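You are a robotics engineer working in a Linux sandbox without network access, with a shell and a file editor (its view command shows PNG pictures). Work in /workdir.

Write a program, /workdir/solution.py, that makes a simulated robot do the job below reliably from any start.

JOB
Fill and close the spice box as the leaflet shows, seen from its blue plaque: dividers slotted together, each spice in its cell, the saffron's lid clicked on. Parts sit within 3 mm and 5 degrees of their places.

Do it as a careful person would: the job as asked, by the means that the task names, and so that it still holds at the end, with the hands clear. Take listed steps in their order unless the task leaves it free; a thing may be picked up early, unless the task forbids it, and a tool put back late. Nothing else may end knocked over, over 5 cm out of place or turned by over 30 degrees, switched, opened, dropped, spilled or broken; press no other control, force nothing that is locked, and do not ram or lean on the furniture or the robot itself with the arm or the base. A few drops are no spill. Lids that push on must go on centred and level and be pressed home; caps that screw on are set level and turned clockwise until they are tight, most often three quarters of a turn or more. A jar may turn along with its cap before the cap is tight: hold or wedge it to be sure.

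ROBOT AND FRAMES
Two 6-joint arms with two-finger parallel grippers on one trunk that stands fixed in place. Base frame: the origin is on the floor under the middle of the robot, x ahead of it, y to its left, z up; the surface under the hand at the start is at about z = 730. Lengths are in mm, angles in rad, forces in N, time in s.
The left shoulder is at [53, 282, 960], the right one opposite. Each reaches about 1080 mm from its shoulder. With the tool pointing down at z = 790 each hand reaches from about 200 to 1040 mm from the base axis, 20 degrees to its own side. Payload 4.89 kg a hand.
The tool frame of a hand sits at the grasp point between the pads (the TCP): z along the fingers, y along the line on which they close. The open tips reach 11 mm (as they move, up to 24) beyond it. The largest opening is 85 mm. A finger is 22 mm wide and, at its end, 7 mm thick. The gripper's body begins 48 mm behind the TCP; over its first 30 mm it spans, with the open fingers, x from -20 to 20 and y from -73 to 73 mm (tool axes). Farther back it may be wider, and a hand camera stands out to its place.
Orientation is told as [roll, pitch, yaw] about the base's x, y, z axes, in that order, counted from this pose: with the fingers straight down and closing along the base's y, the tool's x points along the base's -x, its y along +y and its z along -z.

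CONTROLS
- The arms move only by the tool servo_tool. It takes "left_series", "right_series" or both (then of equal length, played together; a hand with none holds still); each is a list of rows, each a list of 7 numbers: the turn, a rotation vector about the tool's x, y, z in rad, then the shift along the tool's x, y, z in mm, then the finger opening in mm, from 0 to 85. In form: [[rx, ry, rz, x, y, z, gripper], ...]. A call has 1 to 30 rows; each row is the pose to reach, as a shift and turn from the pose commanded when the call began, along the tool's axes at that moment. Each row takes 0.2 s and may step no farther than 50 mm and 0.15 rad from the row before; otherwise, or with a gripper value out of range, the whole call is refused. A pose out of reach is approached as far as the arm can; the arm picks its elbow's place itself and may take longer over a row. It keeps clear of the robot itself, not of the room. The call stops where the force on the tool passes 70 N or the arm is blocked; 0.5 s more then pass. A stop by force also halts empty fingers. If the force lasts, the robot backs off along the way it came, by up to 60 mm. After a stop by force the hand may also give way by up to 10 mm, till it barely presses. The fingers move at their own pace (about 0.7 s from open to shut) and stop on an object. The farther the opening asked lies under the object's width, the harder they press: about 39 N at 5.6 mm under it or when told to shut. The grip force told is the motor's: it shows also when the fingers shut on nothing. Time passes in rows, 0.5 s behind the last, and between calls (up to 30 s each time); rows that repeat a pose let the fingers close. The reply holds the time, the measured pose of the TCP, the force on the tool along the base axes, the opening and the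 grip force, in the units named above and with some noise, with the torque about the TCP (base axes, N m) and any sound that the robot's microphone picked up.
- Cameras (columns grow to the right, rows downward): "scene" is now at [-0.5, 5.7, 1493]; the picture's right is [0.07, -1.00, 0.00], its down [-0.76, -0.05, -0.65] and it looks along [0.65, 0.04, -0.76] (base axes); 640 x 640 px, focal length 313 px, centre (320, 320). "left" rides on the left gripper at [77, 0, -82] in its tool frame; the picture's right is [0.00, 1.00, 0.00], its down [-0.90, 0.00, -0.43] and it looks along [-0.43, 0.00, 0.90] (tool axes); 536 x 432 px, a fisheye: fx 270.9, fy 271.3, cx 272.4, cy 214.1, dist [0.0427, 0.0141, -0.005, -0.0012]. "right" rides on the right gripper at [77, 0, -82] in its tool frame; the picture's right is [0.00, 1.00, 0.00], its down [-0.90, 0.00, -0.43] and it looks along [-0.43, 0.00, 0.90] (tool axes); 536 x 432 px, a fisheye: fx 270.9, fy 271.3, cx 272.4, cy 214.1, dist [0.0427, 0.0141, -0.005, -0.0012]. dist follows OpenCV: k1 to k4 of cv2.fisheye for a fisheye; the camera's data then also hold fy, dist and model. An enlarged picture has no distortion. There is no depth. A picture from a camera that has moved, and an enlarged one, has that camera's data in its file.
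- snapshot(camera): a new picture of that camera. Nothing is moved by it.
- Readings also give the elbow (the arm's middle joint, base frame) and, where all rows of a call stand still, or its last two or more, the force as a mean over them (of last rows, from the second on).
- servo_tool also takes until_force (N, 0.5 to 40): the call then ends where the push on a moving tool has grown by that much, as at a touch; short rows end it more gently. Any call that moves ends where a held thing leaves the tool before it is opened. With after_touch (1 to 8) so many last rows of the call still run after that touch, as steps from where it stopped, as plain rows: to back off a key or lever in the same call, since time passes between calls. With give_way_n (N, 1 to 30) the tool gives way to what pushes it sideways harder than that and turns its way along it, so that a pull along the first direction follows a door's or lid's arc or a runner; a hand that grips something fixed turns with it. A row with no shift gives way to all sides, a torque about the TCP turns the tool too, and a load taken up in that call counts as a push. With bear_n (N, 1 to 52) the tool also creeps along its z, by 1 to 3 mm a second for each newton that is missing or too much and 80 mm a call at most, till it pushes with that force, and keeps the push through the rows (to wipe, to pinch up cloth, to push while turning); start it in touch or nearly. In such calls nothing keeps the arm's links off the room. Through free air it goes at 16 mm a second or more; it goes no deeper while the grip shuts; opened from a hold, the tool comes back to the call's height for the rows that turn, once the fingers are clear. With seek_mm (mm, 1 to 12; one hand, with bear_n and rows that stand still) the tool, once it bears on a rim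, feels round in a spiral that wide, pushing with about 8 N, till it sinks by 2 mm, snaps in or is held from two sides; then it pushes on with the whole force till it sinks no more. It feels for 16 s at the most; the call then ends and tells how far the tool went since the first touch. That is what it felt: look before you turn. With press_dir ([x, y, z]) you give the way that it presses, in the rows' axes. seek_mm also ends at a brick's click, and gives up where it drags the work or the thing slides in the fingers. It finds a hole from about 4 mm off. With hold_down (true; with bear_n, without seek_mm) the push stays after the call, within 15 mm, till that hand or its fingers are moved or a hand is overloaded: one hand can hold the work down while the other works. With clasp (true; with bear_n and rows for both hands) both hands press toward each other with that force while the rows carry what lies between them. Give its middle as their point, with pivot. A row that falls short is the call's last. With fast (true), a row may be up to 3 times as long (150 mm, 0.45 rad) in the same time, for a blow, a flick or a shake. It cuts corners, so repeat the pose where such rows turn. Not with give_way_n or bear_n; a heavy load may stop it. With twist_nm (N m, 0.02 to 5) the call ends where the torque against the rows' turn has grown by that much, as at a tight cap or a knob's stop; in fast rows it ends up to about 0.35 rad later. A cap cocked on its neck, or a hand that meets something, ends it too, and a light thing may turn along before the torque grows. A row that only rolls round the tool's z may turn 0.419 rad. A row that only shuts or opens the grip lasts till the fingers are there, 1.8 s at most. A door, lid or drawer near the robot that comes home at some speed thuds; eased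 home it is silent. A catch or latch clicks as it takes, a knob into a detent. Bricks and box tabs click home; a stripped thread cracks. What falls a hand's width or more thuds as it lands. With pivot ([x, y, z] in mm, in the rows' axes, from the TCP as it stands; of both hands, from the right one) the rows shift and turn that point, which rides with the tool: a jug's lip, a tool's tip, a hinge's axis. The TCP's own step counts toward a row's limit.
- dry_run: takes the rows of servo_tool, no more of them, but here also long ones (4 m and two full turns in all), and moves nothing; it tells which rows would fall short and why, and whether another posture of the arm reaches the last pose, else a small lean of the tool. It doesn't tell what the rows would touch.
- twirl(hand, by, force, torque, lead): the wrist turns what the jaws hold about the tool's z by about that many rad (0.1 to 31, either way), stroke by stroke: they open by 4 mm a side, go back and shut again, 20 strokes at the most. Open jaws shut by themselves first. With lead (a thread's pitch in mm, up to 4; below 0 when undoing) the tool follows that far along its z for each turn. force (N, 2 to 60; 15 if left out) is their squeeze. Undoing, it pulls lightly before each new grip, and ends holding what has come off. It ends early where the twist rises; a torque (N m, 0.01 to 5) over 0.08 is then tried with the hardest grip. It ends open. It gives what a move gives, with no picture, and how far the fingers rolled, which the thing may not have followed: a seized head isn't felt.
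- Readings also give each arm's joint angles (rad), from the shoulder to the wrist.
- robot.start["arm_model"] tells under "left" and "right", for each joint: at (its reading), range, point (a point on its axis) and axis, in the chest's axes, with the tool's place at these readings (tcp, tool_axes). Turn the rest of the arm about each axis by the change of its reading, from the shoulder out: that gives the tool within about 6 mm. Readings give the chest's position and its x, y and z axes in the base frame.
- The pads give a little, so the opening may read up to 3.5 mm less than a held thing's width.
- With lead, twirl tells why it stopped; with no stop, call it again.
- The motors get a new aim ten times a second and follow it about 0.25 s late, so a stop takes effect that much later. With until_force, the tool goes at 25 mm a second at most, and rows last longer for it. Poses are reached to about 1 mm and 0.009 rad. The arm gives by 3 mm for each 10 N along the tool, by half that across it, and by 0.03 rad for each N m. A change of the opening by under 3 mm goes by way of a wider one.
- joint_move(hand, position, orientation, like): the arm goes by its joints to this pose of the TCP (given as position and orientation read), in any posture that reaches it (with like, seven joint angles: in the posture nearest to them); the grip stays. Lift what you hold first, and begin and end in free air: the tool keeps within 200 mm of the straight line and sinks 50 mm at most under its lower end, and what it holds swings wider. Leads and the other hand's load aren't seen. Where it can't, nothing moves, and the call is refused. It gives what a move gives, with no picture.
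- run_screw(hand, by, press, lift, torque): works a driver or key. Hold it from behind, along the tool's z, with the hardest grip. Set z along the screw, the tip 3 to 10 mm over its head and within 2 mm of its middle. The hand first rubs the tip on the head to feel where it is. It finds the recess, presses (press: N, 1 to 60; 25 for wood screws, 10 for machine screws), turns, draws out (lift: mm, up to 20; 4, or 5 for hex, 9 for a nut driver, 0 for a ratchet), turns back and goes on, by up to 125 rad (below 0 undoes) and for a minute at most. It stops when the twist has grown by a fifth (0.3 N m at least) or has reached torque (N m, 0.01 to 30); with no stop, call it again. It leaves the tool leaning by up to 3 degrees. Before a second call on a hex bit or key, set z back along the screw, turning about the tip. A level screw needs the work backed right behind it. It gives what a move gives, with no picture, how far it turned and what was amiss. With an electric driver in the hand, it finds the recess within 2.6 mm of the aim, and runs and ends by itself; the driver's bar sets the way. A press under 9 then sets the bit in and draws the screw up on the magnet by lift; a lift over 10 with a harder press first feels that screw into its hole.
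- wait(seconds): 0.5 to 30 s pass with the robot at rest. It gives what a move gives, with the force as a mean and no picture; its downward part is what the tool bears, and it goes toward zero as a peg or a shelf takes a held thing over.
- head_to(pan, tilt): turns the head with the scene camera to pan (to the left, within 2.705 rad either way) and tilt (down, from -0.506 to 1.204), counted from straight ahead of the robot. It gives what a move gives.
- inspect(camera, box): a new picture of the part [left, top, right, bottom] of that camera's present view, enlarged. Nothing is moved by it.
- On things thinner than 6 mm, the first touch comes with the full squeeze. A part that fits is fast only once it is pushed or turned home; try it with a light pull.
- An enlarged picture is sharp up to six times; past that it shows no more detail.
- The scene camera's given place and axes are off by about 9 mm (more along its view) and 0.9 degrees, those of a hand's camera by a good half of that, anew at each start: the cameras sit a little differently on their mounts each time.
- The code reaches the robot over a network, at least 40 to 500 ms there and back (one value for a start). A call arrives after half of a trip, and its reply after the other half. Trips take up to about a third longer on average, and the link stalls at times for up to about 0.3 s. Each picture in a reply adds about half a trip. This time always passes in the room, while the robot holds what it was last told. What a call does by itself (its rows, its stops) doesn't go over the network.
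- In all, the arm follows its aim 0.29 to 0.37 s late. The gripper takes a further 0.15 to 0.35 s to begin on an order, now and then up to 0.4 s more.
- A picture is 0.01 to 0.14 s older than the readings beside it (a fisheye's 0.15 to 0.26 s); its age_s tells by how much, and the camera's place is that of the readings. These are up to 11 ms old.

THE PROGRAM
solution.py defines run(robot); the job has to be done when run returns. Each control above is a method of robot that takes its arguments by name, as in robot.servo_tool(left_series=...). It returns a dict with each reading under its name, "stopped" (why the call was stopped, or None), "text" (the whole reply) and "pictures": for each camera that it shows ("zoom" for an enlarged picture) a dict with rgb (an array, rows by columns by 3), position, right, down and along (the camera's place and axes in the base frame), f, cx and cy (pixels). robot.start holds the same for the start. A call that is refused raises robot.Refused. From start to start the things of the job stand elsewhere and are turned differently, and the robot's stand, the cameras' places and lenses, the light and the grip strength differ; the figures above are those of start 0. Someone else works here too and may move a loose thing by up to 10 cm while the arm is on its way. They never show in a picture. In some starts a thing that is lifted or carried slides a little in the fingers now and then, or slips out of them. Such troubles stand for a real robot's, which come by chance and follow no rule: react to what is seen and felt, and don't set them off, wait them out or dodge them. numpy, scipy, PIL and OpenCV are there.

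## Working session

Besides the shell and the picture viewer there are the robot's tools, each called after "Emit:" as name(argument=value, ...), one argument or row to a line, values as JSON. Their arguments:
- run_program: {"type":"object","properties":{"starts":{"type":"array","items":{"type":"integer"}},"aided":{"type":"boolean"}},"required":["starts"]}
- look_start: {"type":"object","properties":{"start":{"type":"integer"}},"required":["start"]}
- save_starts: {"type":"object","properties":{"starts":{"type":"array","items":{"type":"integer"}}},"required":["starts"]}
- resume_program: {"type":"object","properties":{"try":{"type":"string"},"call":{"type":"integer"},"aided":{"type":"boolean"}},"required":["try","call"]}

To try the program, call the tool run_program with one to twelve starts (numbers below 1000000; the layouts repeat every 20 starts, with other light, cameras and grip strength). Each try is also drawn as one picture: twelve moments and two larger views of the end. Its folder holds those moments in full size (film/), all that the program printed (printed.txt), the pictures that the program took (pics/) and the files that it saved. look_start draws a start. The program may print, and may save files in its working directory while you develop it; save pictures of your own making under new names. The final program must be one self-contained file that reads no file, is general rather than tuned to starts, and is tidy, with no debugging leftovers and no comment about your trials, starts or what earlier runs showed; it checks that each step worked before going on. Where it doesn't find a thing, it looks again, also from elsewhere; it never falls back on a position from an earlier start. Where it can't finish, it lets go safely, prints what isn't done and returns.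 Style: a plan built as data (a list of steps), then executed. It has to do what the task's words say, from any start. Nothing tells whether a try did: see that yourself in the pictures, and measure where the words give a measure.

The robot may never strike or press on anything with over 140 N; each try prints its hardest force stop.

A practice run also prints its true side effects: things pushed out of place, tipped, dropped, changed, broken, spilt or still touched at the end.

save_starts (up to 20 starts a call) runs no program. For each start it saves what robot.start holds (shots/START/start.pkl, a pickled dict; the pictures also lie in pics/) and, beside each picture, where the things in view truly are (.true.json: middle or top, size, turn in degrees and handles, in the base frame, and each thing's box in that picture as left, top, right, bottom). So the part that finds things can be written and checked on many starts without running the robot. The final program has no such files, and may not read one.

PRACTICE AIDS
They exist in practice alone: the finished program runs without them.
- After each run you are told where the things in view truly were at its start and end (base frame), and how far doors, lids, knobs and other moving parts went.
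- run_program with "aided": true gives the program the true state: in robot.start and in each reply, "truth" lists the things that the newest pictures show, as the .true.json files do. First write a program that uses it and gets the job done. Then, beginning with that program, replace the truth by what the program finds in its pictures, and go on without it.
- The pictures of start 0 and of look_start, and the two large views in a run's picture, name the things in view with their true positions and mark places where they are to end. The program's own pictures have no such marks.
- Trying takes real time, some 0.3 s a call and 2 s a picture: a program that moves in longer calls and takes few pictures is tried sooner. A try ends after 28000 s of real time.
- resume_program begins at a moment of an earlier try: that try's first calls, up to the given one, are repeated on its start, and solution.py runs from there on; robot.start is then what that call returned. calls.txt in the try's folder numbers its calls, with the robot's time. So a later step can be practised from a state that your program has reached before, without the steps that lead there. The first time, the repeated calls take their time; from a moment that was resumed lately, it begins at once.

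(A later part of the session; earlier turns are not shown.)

Emit:
run_program(
  starts=[108,109,110,111,112,113,114,115,116,117,118,119],
)

```text
start 108: the program ran to its end; ended at 1297 s after 696 calls; force stops 0; side effects: none; picture: runs/035_start108/film.png
truly, at the start (base frame, mm): spice box middle [719.0, 120.0, 748.0], turned -90.0 degrees; dark divider middle [494.0, 386.0, 750.0], turned -127.0 degrees; dark divider middle [518.0, 368.0, 750.0], turned -127.0 degrees; pale divider middle [542.0, 350.0, 750.0], turned -127.0 degrees; pale divider middle [566.0, 332.0, 750.0], turned -127.0 degrees; turmeric cup middle [768.0, -185.0, 753.0], turned 133.0 degrees; chilli cup middle [529.0, 88.0, 753.0], turned -80.0 degrees; cumin cup middle [429.0, -169.0, 753.0], turned -31.0 degrees; cardamom cup middle [861.0, 135.0, 753.0], turned 174.0 degrees; saffron cup middle [876.0, -243.0, 753.0], turned -116.0 degrees; salt cup middle [674.0, -179.0, 753.0], turned -121.0 degrees; nigella cup middle [456.0, -58.0, 753.0], turned 0.0 degrees; rose petal cup middle [601.0, -58.0, 753.0], turned 119.0 degrees; sumac cup middle [844.0, -79.0, 753.0], turned 131.0 degrees; spice box lid middle [870.0, 363.0, 761.0], turned -80.0 degrees; saffron cup lid middle [871.0, 30.0, 736.0], turned 93.0 degrees
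truly, at the end (base frame, mm): spice box middle [719.0, 121.0, 748.0], turned -90.0 degrees; dark divider middle [750.0, 121.0, 752.0], turned 90.0 degrees; dark divider middle [690.0, 121.0, 752.0], turned 90.0 degrees; pale divider middle [720.0, 151.0, 752.0], turned 180.0 degrees; pale divider middle [720.0, 91.0, 752.0], turned 180.0 degrees; turmeric cup middle [660.0, 180.0, 760.0], turned 178.0 degrees; chilli cup middle [660.0, 121.0, 760.0], turned -124.0 degrees; cumin cup middle [660.0, 62.0, 760.0], turned 14.0 degrees; cardamom cup middle [720.0, 180.0, 760.0], turned 146.0 degrees; saffron cup middle [719.0, 121.0, 760.0], turned -162.0 degrees; salt cup middle [719.0, 63.0, 760.0], turned -76.0 degrees; nigella cup middle [778.0, 181.0, 760.0], turned -45.0 degrees; rose petal cup middle [778.0, 121.0, 760.0], turned 165.0 degrees; sumac cup middle [778.0, 62.0, 760.0], turned 170.0 degrees; spice box lid middle [720.0, 122.0, 791.0], turned -90.0 degrees; saffron cup lid middle [719.0, 121.0, 780.0], turned 138.0 degrees
close the box: it does not go in
The box is filled and closed.

start 109: the program ran to its end; ended at 1155 s after 546 calls; force stops 0; side effects: none; picture: runs/035_start109/film.png
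truly, at the start (base frame, mm): spice box middle [589.0, 59.0, 748.0], turned 6.0 degrees; dark divider middle [466.0, 305.0, 750.0], turned -87.0 degrees; dark divider middle [496.0, 306.0, 750.0], turned -87.0 degrees; pale divider middle [526.0, 308.0, 750.0], turned -87.0 degrees; pale divider middle [556.0, 309.0, 750.0], turned -87.0 degrees; turmeric cup middle [774.0, -224.0, 753.0], turned 120.0 degrees; chilli cup middle [580.0, -313.0, 753.0], turned -105.0 degrees; cumin cup middle [421.0, -113.0, 753.0], turned 164.0 degrees; cardamom cup middle [433.0, -25.0, 753.0], turned -102.0 degrees; saffron cup middle [755.0, -44.0, 753.0], turned 22.0 degrees; salt cup middle [557.0, -153.0, 753.0], turned -111.0 degrees; nigella cup middle [679.0, -257.0, 753.0], turned 89.0 degrees; rose petal cup middle [668.0, -112.0, 753.0], turned -138.0 degrees; sumac cup middle [338.0, -108.0, 753.0], turned 39.0 degrees; spice box lid middle [822.0, 336.0, 761.0], turned 89.0 degrees; saffron cup lid middle [758.0, 177.0, 736.0], turned 89.0 degrees
truly, at the end (base frame, mm): spice box middle [589.0, 59.0, 748.0], turned 6.0 degrees; dark divider middle [586.0, 89.0, 752.0], turned 6.0 degrees; dark divider middle [592.0, 30.0, 752.0], turned 6.0 degrees; pale divider middle [560.0, 57.0, 752.0], turned -84.0 degrees; pale divider middle [618.0, 63.0, 752.0], turned -84.0 degrees; turmeric cup middle [535.0, -4.0, 760.0], turned 81.0 degrees; chilli cup middle [594.0, 1.0, 760.0], turned -144.0 degrees; cumin cup middle [652.0, 7.0, 760.0], turned 125.0 degrees; cardamom cup middle [529.0, 53.0, 760.0], turned -63.0 degrees; saffron cup middle [588.0, 60.0, 760.0], turned -18.0 degrees; salt cup middle [647.0, 66.0, 760.0], turned -150.0 degrees; nigella cup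 middle [524.0, 112.0, 760.0], turned 49.0 degrees; rose petal cup middle [583.0, 119.0, 760.0], turned 178.0 degrees; sumac cup middle [641.0, 124.0, 760.0], turned -1.0 degrees; spice box lid middle [590.0, 59.0, 791.0], turned 96.0 degrees; saffron cup lid middle [588.0, 60.0, 780.0], turned 84.0 degrees
The box is filled and closed.

start 110: the program ran to its end; ended at 1152 s after 597 calls; force stops 0; side effects: none; picture: runs/035_start110/film.png
truly, at the start (base frame, mm): spice box middle [518.0, 79.0, 748.0], turned -52.0 degrees; dark divider middle [568.0, 350.0, 750.0], turned -102.0 degrees; dark divider middle [597.0, 344.0, 750.0], turned -102.0 degrees; pale divider middle [627.0, 338.0, 750.0], turned -102.0 degrees; pale divider middle [656.0, 331.0, 750.0], turned -102.0 degrees; turmeric cup middle [529.0, -157.0, 753.0], turned -163.0 degrees; chilli cup middle [417.0, -200.0, 753.0], turned -25.0 degrees; cumin cup middle [744.0, -204.0, 753.0], turned -153.0 degrees; cardamom cup middle [615.0, -231.0, 753.0], turned -8.0 degrees; saffron cup middle [867.0, -322.0, 753.0], turned 163.0 degrees; salt cup middle [659.0, -144.0, 753.0], turned 151.0 degrees; nigella cup middle [512.0, -241.0, 753.0], turned 13.0 degrees; rose petal cup middle [759.0, -100.0, 753.0], turned 96.0 degrees; sumac cup middle [777.0, -302.0, 753.0], turned -24.0 degrees; spice box lid middle [850.0, 335.0, 761.0], turned -98.0 degrees; saffron cup lid middle [717.0, 24.0, 736.0], turned -54.0 degrees
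truly, at the end (base frame, mm): spice box middle [518.0, 79.0, 748.0], turned -53.0 degrees; dark divider middle [541.0, 98.0, 752.0], turned 127.0 degrees; dark divider middle [495.0, 62.0, 752.0], turned 128.0 degrees; pale divider middle [500.0, 103.0, 752.0], turned -143.0 degrees; pale divider middle [536.0, 56.0, 752.0], turned -142.0 degrees; turmeric cup middle [434.0, 90.0, 760.0], turned -171.0 degrees; chilli cup middle [471.0, 44.0, 760.0], turned -33.0 degrees; cumin cup middle [507.0, -3.0, 760.0], turned -149.0 degrees; cardamom cup middle [481.0, 126.0, 760.0], turned -15.0 degrees; saffron cup middle [518.0, 79.0, 760.0], turned 156.0 degrees; salt cup middle [553.0, 33.0, 760.0], turned 135.0 degrees; nigella cup middle [528.0, 162.0, 760.0], turned -12.0 degrees; rose petal cup middle [564.0, 115.0, 760.0], turned 89.0 degrees; sumac cup middle [600.0, 70.0, 760.0], turned -39.0 degrees; spice box lid middle [518.0, 80.0, 791.0], turned -53.0 degrees; saffron cup lid middle [518.0, 79.0, 780.0], turned -64.0 degrees
put the sumac in its cell: the sumac is not where it should be
put the salt in its cell: the part slipped out of the fingers
put the cumin in its cell: the part slipped out of the fingers
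The box is filled and closed.

start 111: the program ran to its end; ended at 1136 s after 533 calls; force stops 0; side effects: none; picture: runs/035_start111/film.png
truly, at the start (base frame, mm): spice box middle [608.0, 84.0, 748.0], turned -102.0 degrees; dark divider middle [513.0, 339.0, 750.0], turned -109.0 degrees; dark divider middle [541.0, 329.0, 750.0], turned -109.0 degrees; pale divider middle [570.0, 320.0, 750.0], turned -109.0 degrees; pale divider middle [598.0, 310.0, 750.0], turned -109.0 degrees; turmeric cup middle [567.0, -253.0, 753.0], turned 49.0 degrees; chilli cup middle [476.0, -259.0, 753.0], turned 60.0 degrees; cumin cup middle [650.0, -168.0, 753.0], turned -14.0 degrees; cardamom cup middle [362.0, -210.0, 753.0], turned 45.0 degrees; saffron cup middle [681.0, -90.0, 753.0], turned 177.0 degrees; salt cup middle [501.0, -163.0, 753.0], turned 165.0 degrees; nigella cup middle [405.0, -112.0, 753.0], turned -8.0 degrees; rose petal cup middle [347.0, 84.0, 753.0], turned 121.0 degrees; sumac cup middle [427.0, 56.0, 753.0], turned 89.0 degrees; spice box lid middle [776.0, 350.0, 761.0], turned -97.0 degrees; saffron cup lid middle [576.0, -129.0, 736.0], turned -88.0 degrees
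truly, at the end (base frame, mm): spice box middle [609.0, 83.0, 748.0], turned -102.0 degrees; dark divider middle [638.0, 76.0, 752.0], turned -103.0 degrees; dark divider middle [580.0, 89.0, 752.0], turned -103.0 degrees; pale divider middle [616.0, 111.0, 752.0], turned 168.0 degrees; pale divider middle [602.0, 53.0, 752.0], turned 168.0 degrees; turmeric cup middle [563.0, 153.0, 760.0], turned 81.0 degrees; chilli cup middle [550.0, 95.0, 760.0], turned 93.0 degrees; cumin cup middle [538.0, 37.0, 760.0], turned 19.0 degrees; cardamom cup middle [621.0, 140.0, 760.0], turned 78.0 degrees; saffron cup middle [609.0, 83.0, 760.0], turned 170.0 degrees; salt cup middle [596.0, 24.0, 760.0], turned -162.0 degrees; nigella cup middle [679.0, 128.0, 760.0], turned 24.0 degrees; rose petal cup middle [666.0, 70.0, 760.0], turned 154.0 degrees; sumac cup middle [654.0, 12.0, 760.0], turned 121.0 degrees; spice box lid middle [609.0, 82.0, 791.0], turned -102.0 degrees; saffron cup lid middle [609.0, 83.0, 780.0], turned -55.0 degrees
fit the right pale divider: the right pale divider is not to be seen
The box is filled and closed.

start 112: the program ran to its end; ended at 1279 s after 593 calls; force stops 0; side effects: none; picture: runs/035_start112/film.png
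truly, at the start (base frame, mm): spice box middle [710.0, 138.0, 748.0], turned -101.0 degrees; dark divider middle [506.0, 379.0, 750.0], turned -80.0 degrees; dark divider middle [535.0, 385.0, 750.0], turned -80.0 degrees; pale divider middle [565.0, 390.0, 750.0], turned -80.0 degrees; pale divider middle [594.0, 395.0, 750.0], turned -80.0 degrees; turmeric cup middle [418.0, 34.0, 753.0], turned -82.0 degrees; chilli cup middle [726.0, -155.0, 753.0], turned 153.0 degrees; cumin cup middle [409.0, -175.0, 753.0], turned 50.0 degrees; cardamom cup middle [501.0, 6.0, 753.0], turned -79.0 degrees; saffron cup middle [719.0, -237.0, 753.0], turned 175.0 degrees; salt cup middle [488.0, 232.0, 753.0], turned -163.0 degrees; nigella cup middle [520.0, 135.0, 753.0], turned -169.0 degrees; rose petal cup middle [663.0, -65.0, 753.0], turned -5.0 degrees; sumac cup middle [565.0, -83.0, 753.0], turned -94.0 degrees; spice box lid middle [800.0, 404.0, 761.0], turned -88.0 degrees; saffron cup lid middle [799.0, -53.0, 736.0], turned -142.0 degrees
truly, at the end (base frame, mm): spice box middle [707.0, 137.0, 748.0], turned -100.0 degrees; dark divider middle [737.0, 131.0, 752.0], turned 80.0 degrees; dark divider middle [679.0, 142.0, 752.0], turned 80.0 degrees; pale divider middle [713.0, 166.0, 752.0], turned -10.0 degrees; pale divider middle [703.0, 107.0, 752.0], turned -10.0 degrees; turmeric cup middle [660.0, 204.0, 760.0], turned -46.0 degrees; chilli cup middle [649.0, 146.0, 760.0], turned -173.0 degrees; cumin cup middle [638.0, 88.0, 760.0], turned 85.0 degrees; cardamom cup middle [716.0, 194.0, 760.0], turned -44.0 degrees; saffron cup middle [706.0, 137.0, 760.0], turned -178.0 degrees; salt cup middle [696.0, 78.0, 760.0], turned -140.0 degrees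; nigella cup middle [775.0, 184.0, 760.0], turned -134.0 degrees; rose petal cup middle [764.0, 125.0, 760.0], turned 30.0 degrees; sumac cup middle [755.0, 67.0, 760.0], turned -59.0 degrees; spice box lid middle [707.0, 136.0, 791.0], turned -100.0 degrees; saffron cup lid middle [706.0, 137.0, 780.0], turned 176.0 degrees
The box is filled and closed.

start 113: the program ran to its end; ended at 1867 s after 863 calls; force stops 0; side effects: none; picture: runs/035_start113/film.png
truly, at the start (base frame, mm): spice box middle [733.0, 181.0, 748.0], turned -97.0 degrees; dark divider middle [653.0, 446.0, 750.0], turned -55.0 degrees; dark divider middle [678.0, 464.0, 750.0], turned -55.0 degrees; pale divider middle [702.0, 481.0, 750.0], turned -55.0 degrees; pale divider middle [727.0, 499.0, 750.0], turned -55.0 degrees; turmeric cup middle [807.0, -133.0, 753.0], turned -61.0 degrees; chilli cup middle [666.0, -152.0, 753.0], turned -98.0 degrees; cumin cup middle [675.0, -21.0, 753.0], turned -92.0 degrees; cardamom cup middle [508.0, 79.0, 753.0], turned -149.0 degrees; saffron cup middle [485.0, -205.0, 753.0], turned 15.0 degrees; salt cup middle [530.0, 198.0, 753.0], turned 25.0 degrees; nigella cup middle [600.0, -7.0, 753.0], turned -107.0 degrees; rose petal cup middle [417.0, 96.0, 753.0], turned 16.0 degrees; sumac cup middle [565.0, -102.0, 753.0], turned 33.0 degrees; spice box lid middle [909.0, 424.0, 761.0], turned -93.0 degrees; saffron cup lid middle [841.0, -11.0, 736.0], turned 33.0 degrees
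truly, at the end (base frame, mm): spice box middle [732.0, 180.0, 748.0], turned -97.0 degrees; dark divider middle [762.0, 177.0, 752.0], turned 83.0 degrees; dark divider middle [704.0, 184.0, 752.0], turned 83.0 degrees; pale divider middle [736.0, 209.0, 752.0], turned -6.0 degrees; pale divider middle [729.0, 151.0, 752.0], turned -6.0 degrees; turmeric cup middle [679.0, 245.0, 760.0], turned -22.0 degrees; chilli cup middle [674.0, 186.0, 760.0], turned -59.0 degrees; cumin cup middle [667.0, 127.0, 760.0], turned -60.0 degrees; cardamom cup middle [739.0, 239.0, 760.0], turned -108.0 degrees; saffron cup middle [733.0, 180.0, 760.0], turned -107.0 degrees; salt cup middle [727.0, 120.0, 760.0], turned 64.0 degrees; nigella cup middle [798.0, 232.0, 760.0], turned -68.0 degrees; rose petal cup middle [790.0, 173.0, 760.0], turned 54.0 degrees; sumac cup middle [784.0, 114.0, 760.0], turned 73.0 degrees; spice box lid middle [734.0, 181.0, 791.0], turned -96.0 degrees; saffron cup lid middle [733.0, 180.0, 780.0], turned 72.0 degrees
put the saffron in its cell: the part slipped out of the fingers
put the saffron in its cell: the part slipped out of the fingers
put the saffron in its cell: the part slipped out of the fingers
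put the saffron in its cell: the part slipped out of the fingers
put the cumin in its cell: the part slipped out of the fingers
The box is filled and closed.

start 114: the program ran to its end; ended at 1206 s after 603 calls; force stops 0; side effects: none; picture: runs/035_start114/film.png
truly, at the start (base frame, mm): spice box middle [657.0, -8.0, 748.0], turned -87.0 degrees; dark divider middle [604.0, 207.0, 750.0], turned -86.0 degrees; dark divider middle [634.0, 209.0, 750.0], turned -86.0 degrees; pale divider middle [664.0, 211.0, 750.0], turned -86.0 degrees; pale divider middle [694.0, 213.0, 750.0], turned -86.0 degrees; turmeric cup middle [695.0, -432.0, 753.0], turned -44.0 degrees; chilli cup middle [544.0, -381.0, 753.0], turned 1.0 degrees; cumin cup middle [752.0, -259.0, 753.0], turned -18.0 degrees; cardamom cup middle [503.0, -122.0, 753.0], turned 99.0 degrees; saffron cup middle [795.0, -370.0, 753.0], turned -168.0 degrees; salt cup middle [469.0, 3.0, 753.0], turned -3.0 degrees; nigella cup middle [487.0, -211.0, 753.0], turned -147.0 degrees; rose petal cup middle [677.0, -175.0, 753.0], turned 141.0 degrees; sumac cup middle [631.0, -340.0, 753.0], turned -69.0 degrees; spice box lid middle [840.0, 226.0, 761.0], turned -98.0 degrees; saffron cup lid middle [812.0, -43.0, 736.0], turned 7.0 degrees
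truly, at the end (base frame, mm): spice box middle [656.0, -7.0, 748.0], turned -87.0 degrees; dark divider middle [686.0, -5.0, 752.0], turned -87.0 degrees; dark divider middle [627.0, -8.0, 752.0], turned -87.0 degrees; pale divider middle [654.0, 22.0, 752.0], turned 3.0 degrees; pale divider middle [657.0, -36.0, 752.0], turned 3.0 degrees; turmeric cup middle [594.0, 49.0, 760.0], turned -98.0 degrees; chilli cup middle [597.0, -9.0, 760.0], turned -42.0 degrees; cumin cup middle [600.0, -68.0, 760.0], turned -60.0 degrees; cardamom cup middle [654.0, 53.0, 760.0], turned 59.0 degrees; saffron cup middle [656.0, -7.0, 760.0], turned 149.0 degrees; salt cup middle [658.0, -65.0, 760.0], turned -45.0 degrees; nigella cup middle [712.0, 53.0, 760.0], turned -119.0 degrees; rose petal cup middle [714.0, -3.0, 760.0], turned 99.0 degrees; sumac cup middle [717.0, -62.0, 760.0], turned -117.0 degrees; spice box lid middle [656.0, -7.0, 791.0], turned -87.0 degrees; saffron cup lid middle [656.0, -7.0, 780.0], turned -35.0 degrees
put the nigella in its cell: the part slipped out of the fingers
put the nigella in its cell: the part slipped out of the fingers
put the cardamom in its cell: the part slipped out of the fingers
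put the turmeric in its cell: the part slipped out of the fingers
The box is filled and closed.

start 115: the program ran to its end; ended at 1315 s after 601 calls; force stops 0; side effects: none; picture: runs/035_start115/film.png
truly, at the start (base frame, mm): spice box middle [556.0, 87.0, 748.0], turned 98.0 degrees; dark divider middle [539.0, 345.0, 750.0], turned -95.0 degrees; dark divider middle [569.0, 343.0, 750.0], turned -95.0 degrees; pale divider middle [598.0, 340.0, 750.0], turned -95.0 degrees; pale divider middle [628.0, 338.0, 750.0], turned -95.0 degrees; turmeric cup middle [561.0, -163.0, 753.0], turned -135.0 degrees; chilli cup middle [874.0, -341.0, 753.0], turned -177.0 degrees; cumin cup middle [729.0, 9.0, 753.0], turned 86.0 degrees; cardamom cup middle [696.0, -119.0, 753.0], turned -6.0 degrees; saffron cup middle [610.0, -344.0, 753.0], turned -133.0 degrees; salt cup middle [694.0, -200.0, 753.0], turned 67.0 degrees; nigella cup middle [790.0, -259.0, 753.0], turned -75.0 degrees; rose petal cup middle [736.0, 90.0, 753.0], turned -140.0 degrees; sumac cup middle [796.0, -11.0, 753.0], turned 4.0 degrees; spice box lid middle [837.0, 327.0, 761.0], turned 109.0 degrees; saffron cup lid middle [825.0, 115.0, 736.0], turned 5.0 degrees
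truly, at the end (base frame, mm): spice box middle [555.0, 89.0, 748.0], turned 98.0 degrees; dark divider middle [525.0, 85.0, 752.0], turned 98.0 degrees; dark divider middle [583.0, 93.0, 752.0], turned 98.0 degrees; pale divider middle [558.0, 60.0, 752.0], turned -172.0 degrees; pale divider middle [550.0, 118.0, 752.0], turned -172.0 degrees; turmeric cup middle [620.0, 39.0, 760.0], turned -172.0 degrees; chilli cup middle [612.0, 97.0, 760.0], turned 147.0 degrees; cumin cup middle [604.0, 155.0, 760.0], turned 49.0 degrees; cardamom cup middle [560.0, 31.0, 760.0], turned -44.0 degrees; saffron cup middle [553.0, 87.0, 760.0], turned -169.0 degrees; salt cup middle [546.0, 147.0, 760.0], turned 64.0 degrees; nigella cup middle [503.0, 22.0, 760.0], turned -112.0 degrees; rose petal cup middle [495.0, 81.0, 760.0], turned -116.0 degrees; sumac cup middle [488.0, 140.0, 760.0], turned -34.0 degrees; spice box lid middle [554.0, 89.0, 791.0], turned 98.0 degrees; saffron cup lid middle [553.0, 87.0, 780.0], turned -33.0 degrees
The box is filled and closed.

start 116: the program ran to its end; ended at 1415 s after 633 calls; force stops 0; side effects: none; picture: runs/035_start116/film.png
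truly, at the start (base frame, mm): spice box middle [719.0, 70.0, 748.0], turned -90.0 degrees; dark divider middle [606.0, 305.0, 750.0], turned -79.0 degrees; dark divider middle [636.0, 310.0, 750.0], turned -79.0 degrees; pale divider middle [665.0, 316.0, 750.0], turned -79.0 degrees; pale divider middle [695.0, 321.0, 750.0], turned -79.0 degrees; turmeric cup middle [591.0, -211.0, 753.0], turned 180.0 degrees; chilli cup middle [443.0, -241.0, 753.0], turned 125.0 degrees; cumin cup middle [819.0, -196.0, 753.0], turned 25.0 degrees; cardamom cup middle [711.0, -195.0, 753.0], turned 5.0 degrees; saffron cup middle [744.0, -295.0, 753.0], turned 168.0 degrees; salt cup middle [649.0, -90.0, 753.0], turned -116.0 degrees; nigella cup middle [551.0, 49.0, 753.0], turned 58.0 degrees; rose petal cup middle [872.0, 156.0, 753.0], turned 179.0 degrees; sumac cup middle [499.0, -47.0, 753.0], turned -111.0 degrees; spice box lid middle [908.0, 336.0, 761.0], turned 124.0 degrees; saffron cup lid middle [811.0, -114.0, 736.0], turned 97.0 degrees
truly, at the end (base frame, mm): spice box middle [718.0, 71.0, 748.0], turned -90.0 degrees; dark divider middle [748.0, 71.0, 752.0], turned -90.0 degrees; dark divider middle [689.0, 71.0, 752.0], turned -90.0 degrees; pale divider middle [719.0, 101.0, 752.0], turned 0.0 degrees; pale divider middle [718.0, 41.0, 752.0], turned 0.0 degrees; turmeric cup middle [658.0, 129.0, 760.0], turned -135.0 degrees; chilli cup middle [660.0, 70.0, 760.0], turned 169.0 degrees; cumin cup middle [658.0, 12.0, 760.0], turned 8.0 degrees; cardamom cup middle [719.0, 129.0, 760.0], turned 51.0 degrees; saffron cup middle [719.0, 71.0, 760.0], turned -147.0 degrees; salt cup middle [719.0, 12.0, 760.0], turned -126.0 degrees; nigella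 cup middle [778.0, 129.0, 760.0], turned 103.0 degrees; rose petal cup middle [777.0, 70.0, 760.0], turned -167.0 degrees; sumac cup middle [777.0, 10.0, 760.0], turned -66.0 degrees; spice box lid middle [718.0, 70.0, 791.0], turned 90.0 degrees; saffron cup lid middle [719.0, 71.0, 780.0], turned 49.0 degrees
fit the near dark divider: the part slipped out of the fingers
close the box: it does not go in
The box is filled and closed.

start 117: the program ran to its end; ended at 1187 s after 606 calls; force stops 0; side effects: none; picture: runs/035_start117/film.png
truly, at the start (base frame, mm): spice box middle [670.0, 197.0, 748.0], turned -89.0 degrees; dark divider middle [512.0, 433.0, 750.0], turned -89.0 degrees; dark divider middle [542.0, 433.0, 750.0], turned -89.0 degrees; pale divider middle [572.0, 434.0, 750.0], turned -89.0 degrees; pale divider middle [602.0, 434.0, 750.0], turned -89.0 degrees; turmeric cup middle [570.0, 41.0, 753.0], turned -81.0 degrees; chilli cup middle [606.0, -112.0, 753.0], turned -80.0 degrees; cumin cup middle [683.0, -141.0, 753.0], turned -87.0 degrees; cardamom cup middle [475.0, 257.0, 753.0], turned -4.0 degrees; saffron cup middle [839.0, -202.0, 753.0], turned 90.0 degrees; salt cup middle [734.0, -30.0, 753.0], turned -44.0 degrees; nigella cup middle [567.0, -205.0, 753.0], turned -34.0 degrees; rose petal cup middle [823.0, 38.0, 753.0], turned 116.0 degrees; sumac cup middle [426.0, -90.0, 753.0], turned 121.0 degrees; spice box lid middle [811.0, 428.0, 761.0], turned -84.0 degrees; saffron cup lid middle [838.0, 174.0, 736.0], turned 92.0 degrees
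truly, at the end (base frame, mm): spice box middle [671.0, 197.0, 748.0], turned -89.0 degrees; dark divider middle [701.0, 198.0, 752.0], turned -89.0 degrees; dark divider middle [642.0, 196.0, 752.0], turned -89.0 degrees; pale divider middle [671.0, 226.0, 752.0], turned 1.0 degrees; pale divider middle [672.0, 167.0, 752.0], turned 2.0 degrees; turmeric cup middle [611.0, 254.0, 760.0], turned -58.0 degrees; chilli cup middle [612.0, 195.0, 760.0], turned -123.0 degrees; cumin cup middle [614.0, 137.0, 760.0], turned -131.0 degrees; cardamom cup middle [669.0, 257.0, 760.0], turned -48.0 degrees; saffron cup middle [671.0, 197.0, 760.0], turned 47.0 degrees; salt cup middle [673.0, 138.0, 760.0], turned -83.0 degrees; nigella cup middle [728.0, 258.0, 760.0], turned -77.0 degrees; rose petal cup middle [730.0, 199.0, 760.0], turned 77.0 degrees; sumac cup middle [731.0, 140.0, 760.0], turned 79.0 degrees; spice box lid middle [672.0, 196.0, 791.0], turned -88.0 degrees; saffron cup lid middle [671.0, 197.0, 780.0], turned 49.0 degrees
put the sumac in its cell: the sumac is not where it should be
The box is filled and closed.

start 118: the program ran to its end; ended at 1213 s after 635 calls; force stops 0; side effects: none; picture: runs/035_start118/film.png
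truly, at the start (base frame, mm): spice box middle [654.0, 127.0, 748.0], turned -8.0 degrees; dark divider middle [480.0, 400.0, 750.0], turned -86.0 degrees; dark divider middle [510.0, 402.0, 750.0], turned -86.0 degrees; pale divider middle [540.0, 404.0, 750.0], turned -86.0 degrees; pale divider middle [570.0, 407.0, 750.0], turned -86.0 degrees; turmeric cup middle [828.0, -277.0, 753.0], turned -93.0 degrees; chilli cup middle [782.0, -150.0, 753.0], turned 156.0 degrees; cumin cup middle [484.0, -147.0, 753.0], turned 105.0 degrees; cardamom cup middle [407.0, 87.0, 753.0], turned -1.0 degrees; saffron cup middle [702.0, -41.0, 753.0], turned 70.0 degrees; salt cup middle [579.0, -76.0, 753.0], turned 24.0 degrees; nigella cup middle [402.0, -18.0, 753.0], turned 68.0 degrees; rose petal cup middle [538.0, -253.0, 753.0], turned 22.0 degrees; sumac cup middle [741.0, -278.0, 753.0], turned 108.0 degrees; spice box lid middle [769.0, 403.0, 761.0], turned -89.0 degrees; saffron cup lid middle [687.0, -136.0, 736.0], turned 178.0 degrees
truly, at the end (base frame, mm): spice box middle [652.0, 127.0, 748.0], turned -8.0 degrees; dark divider middle [657.0, 157.0, 752.0], turned -8.0 degrees; dark divider middle [648.0, 98.0, 752.0], turned -8.0 degrees; pale divider middle [623.0, 132.0, 752.0], turned 82.0 degrees; pale divider middle [681.0, 123.0, 752.0], turned 82.0 degrees; turmeric cup middle [584.0, 77.0, 760.0], turned -56.0 degrees; chilli cup middle [643.0, 69.0, 760.0], turned -167.0 degrees; cumin cup middle [702.0, 60.0, 760.0], turned 138.0 degrees; cardamom cup middle [593.0, 134.0, 760.0], turned 37.0 degrees; saffron cup middle [651.0, 127.0, 760.0], turned 79.0 degrees; salt cup middle [711.0, 119.0, 760.0], turned 62.0 degrees; nigella cup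 middle [601.0, 194.0, 760.0], turned 122.0 degrees; rose petal cup middle [660.0, 186.0, 760.0], turned 58.0 degrees; sumac cup middle [718.0, 177.0, 760.0], turned 138.0 degrees; spice box lid middle [652.0, 127.0, 791.0], turned -98.0 degrees; saffron cup lid middle [651.0, 127.0, 780.0], turned -145.0 degrees
put the sumac in its cell: the part slipped out of the fingers
put the nigella in its cell: the part slipped out of the fingers
put the cumin in its cell: the part slipped out of the fingers
The box is filled and closed.

start 119: the program ran to its end; ended at 1173 s after 618 calls; force stops 0; side effects: none; picture: runs/035_start119/film.png
truly, at the start (base frame, mm): spice box middle [720.0, 52.0, 748.0], turned -89.0 degrees; dark divider middle [601.0, 361.0, 750.0], turned -96.0 degrees; dark divider middle [630.0, 358.0, 750.0], turned -96.0 degrees; pale divider middle [660.0, 355.0, 750.0], turned -96.0 degrees; pale divider middle [690.0, 352.0, 750.0], turned -96.0 degrees; turmeric cup middle [706.0, -292.0, 753.0], turned -56.0 degrees; chilli cup middle [922.0, -294.0, 753.0], turned 143.0 degrees; cumin cup middle [693.0, -129.0, 753.0], turned 142.0 degrees; cardamom cup middle [560.0, 180.0, 753.0], turned -58.0 degrees; saffron cup middle [794.0, -110.0, 753.0], turned 72.0 degrees; salt cup middle [449.0, -44.0, 753.0], turned 175.0 degrees; nigella cup middle [526.0, -157.0, 753.0], turned -174.0 degrees; rose petal cup middle [574.0, -11.0, 753.0], turned -97.0 degrees; sumac cup middle [538.0, 70.0, 753.0], turned 83.0 degrees; spice box lid middle [930.0, 336.0, 761.0], turned -60.0 degrees; saffron cup lid middle [874.0, -6.0, 736.0], turned -91.0 degrees
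truly, at the end (base frame, mm): spice box middle [720.0, 52.0, 748.0], turned -89.0 degrees; dark divider middle [750.0, 53.0, 752.0], turned 91.0 degrees; dark divider middle [691.0, 52.0, 752.0], turned 91.0 degrees; pale divider middle [720.0, 83.0, 752.0], turned -179.0 degrees; pale divider middle [721.0, 23.0, 752.0], turned -179.0 degrees; turmeric cup middle [660.0, 109.0, 760.0], turned -100.0 degrees; chilli cup middle [661.0, 52.0, 760.0], turned 99.0 degrees; cumin cup middle [661.0, -7.0, 760.0], turned 99.0 degrees; cardamom cup middle [719.0, 112.0, 760.0], turned -101.0 degrees; saffron cup middle [721.0, 52.0, 760.0], turned 57.0 degrees; salt cup middle [721.0, -6.0, 760.0], turned 131.0 degrees; nigella cup middle [777.0, 113.0, 760.0], turned 142.0 degrees; rose petal cup middle [779.0, 53.0, 760.0], turned -142.0 degrees; sumac cup middle [780.0, -5.0, 760.0], turned 38.0 degrees; spice box lid middle [720.0, 53.0, 791.0], turned -89.0 degrees; saffron cup lid middle [721.0, 52.0, 780.0], turned -135.0 degrees
The box is filled and closed.
```

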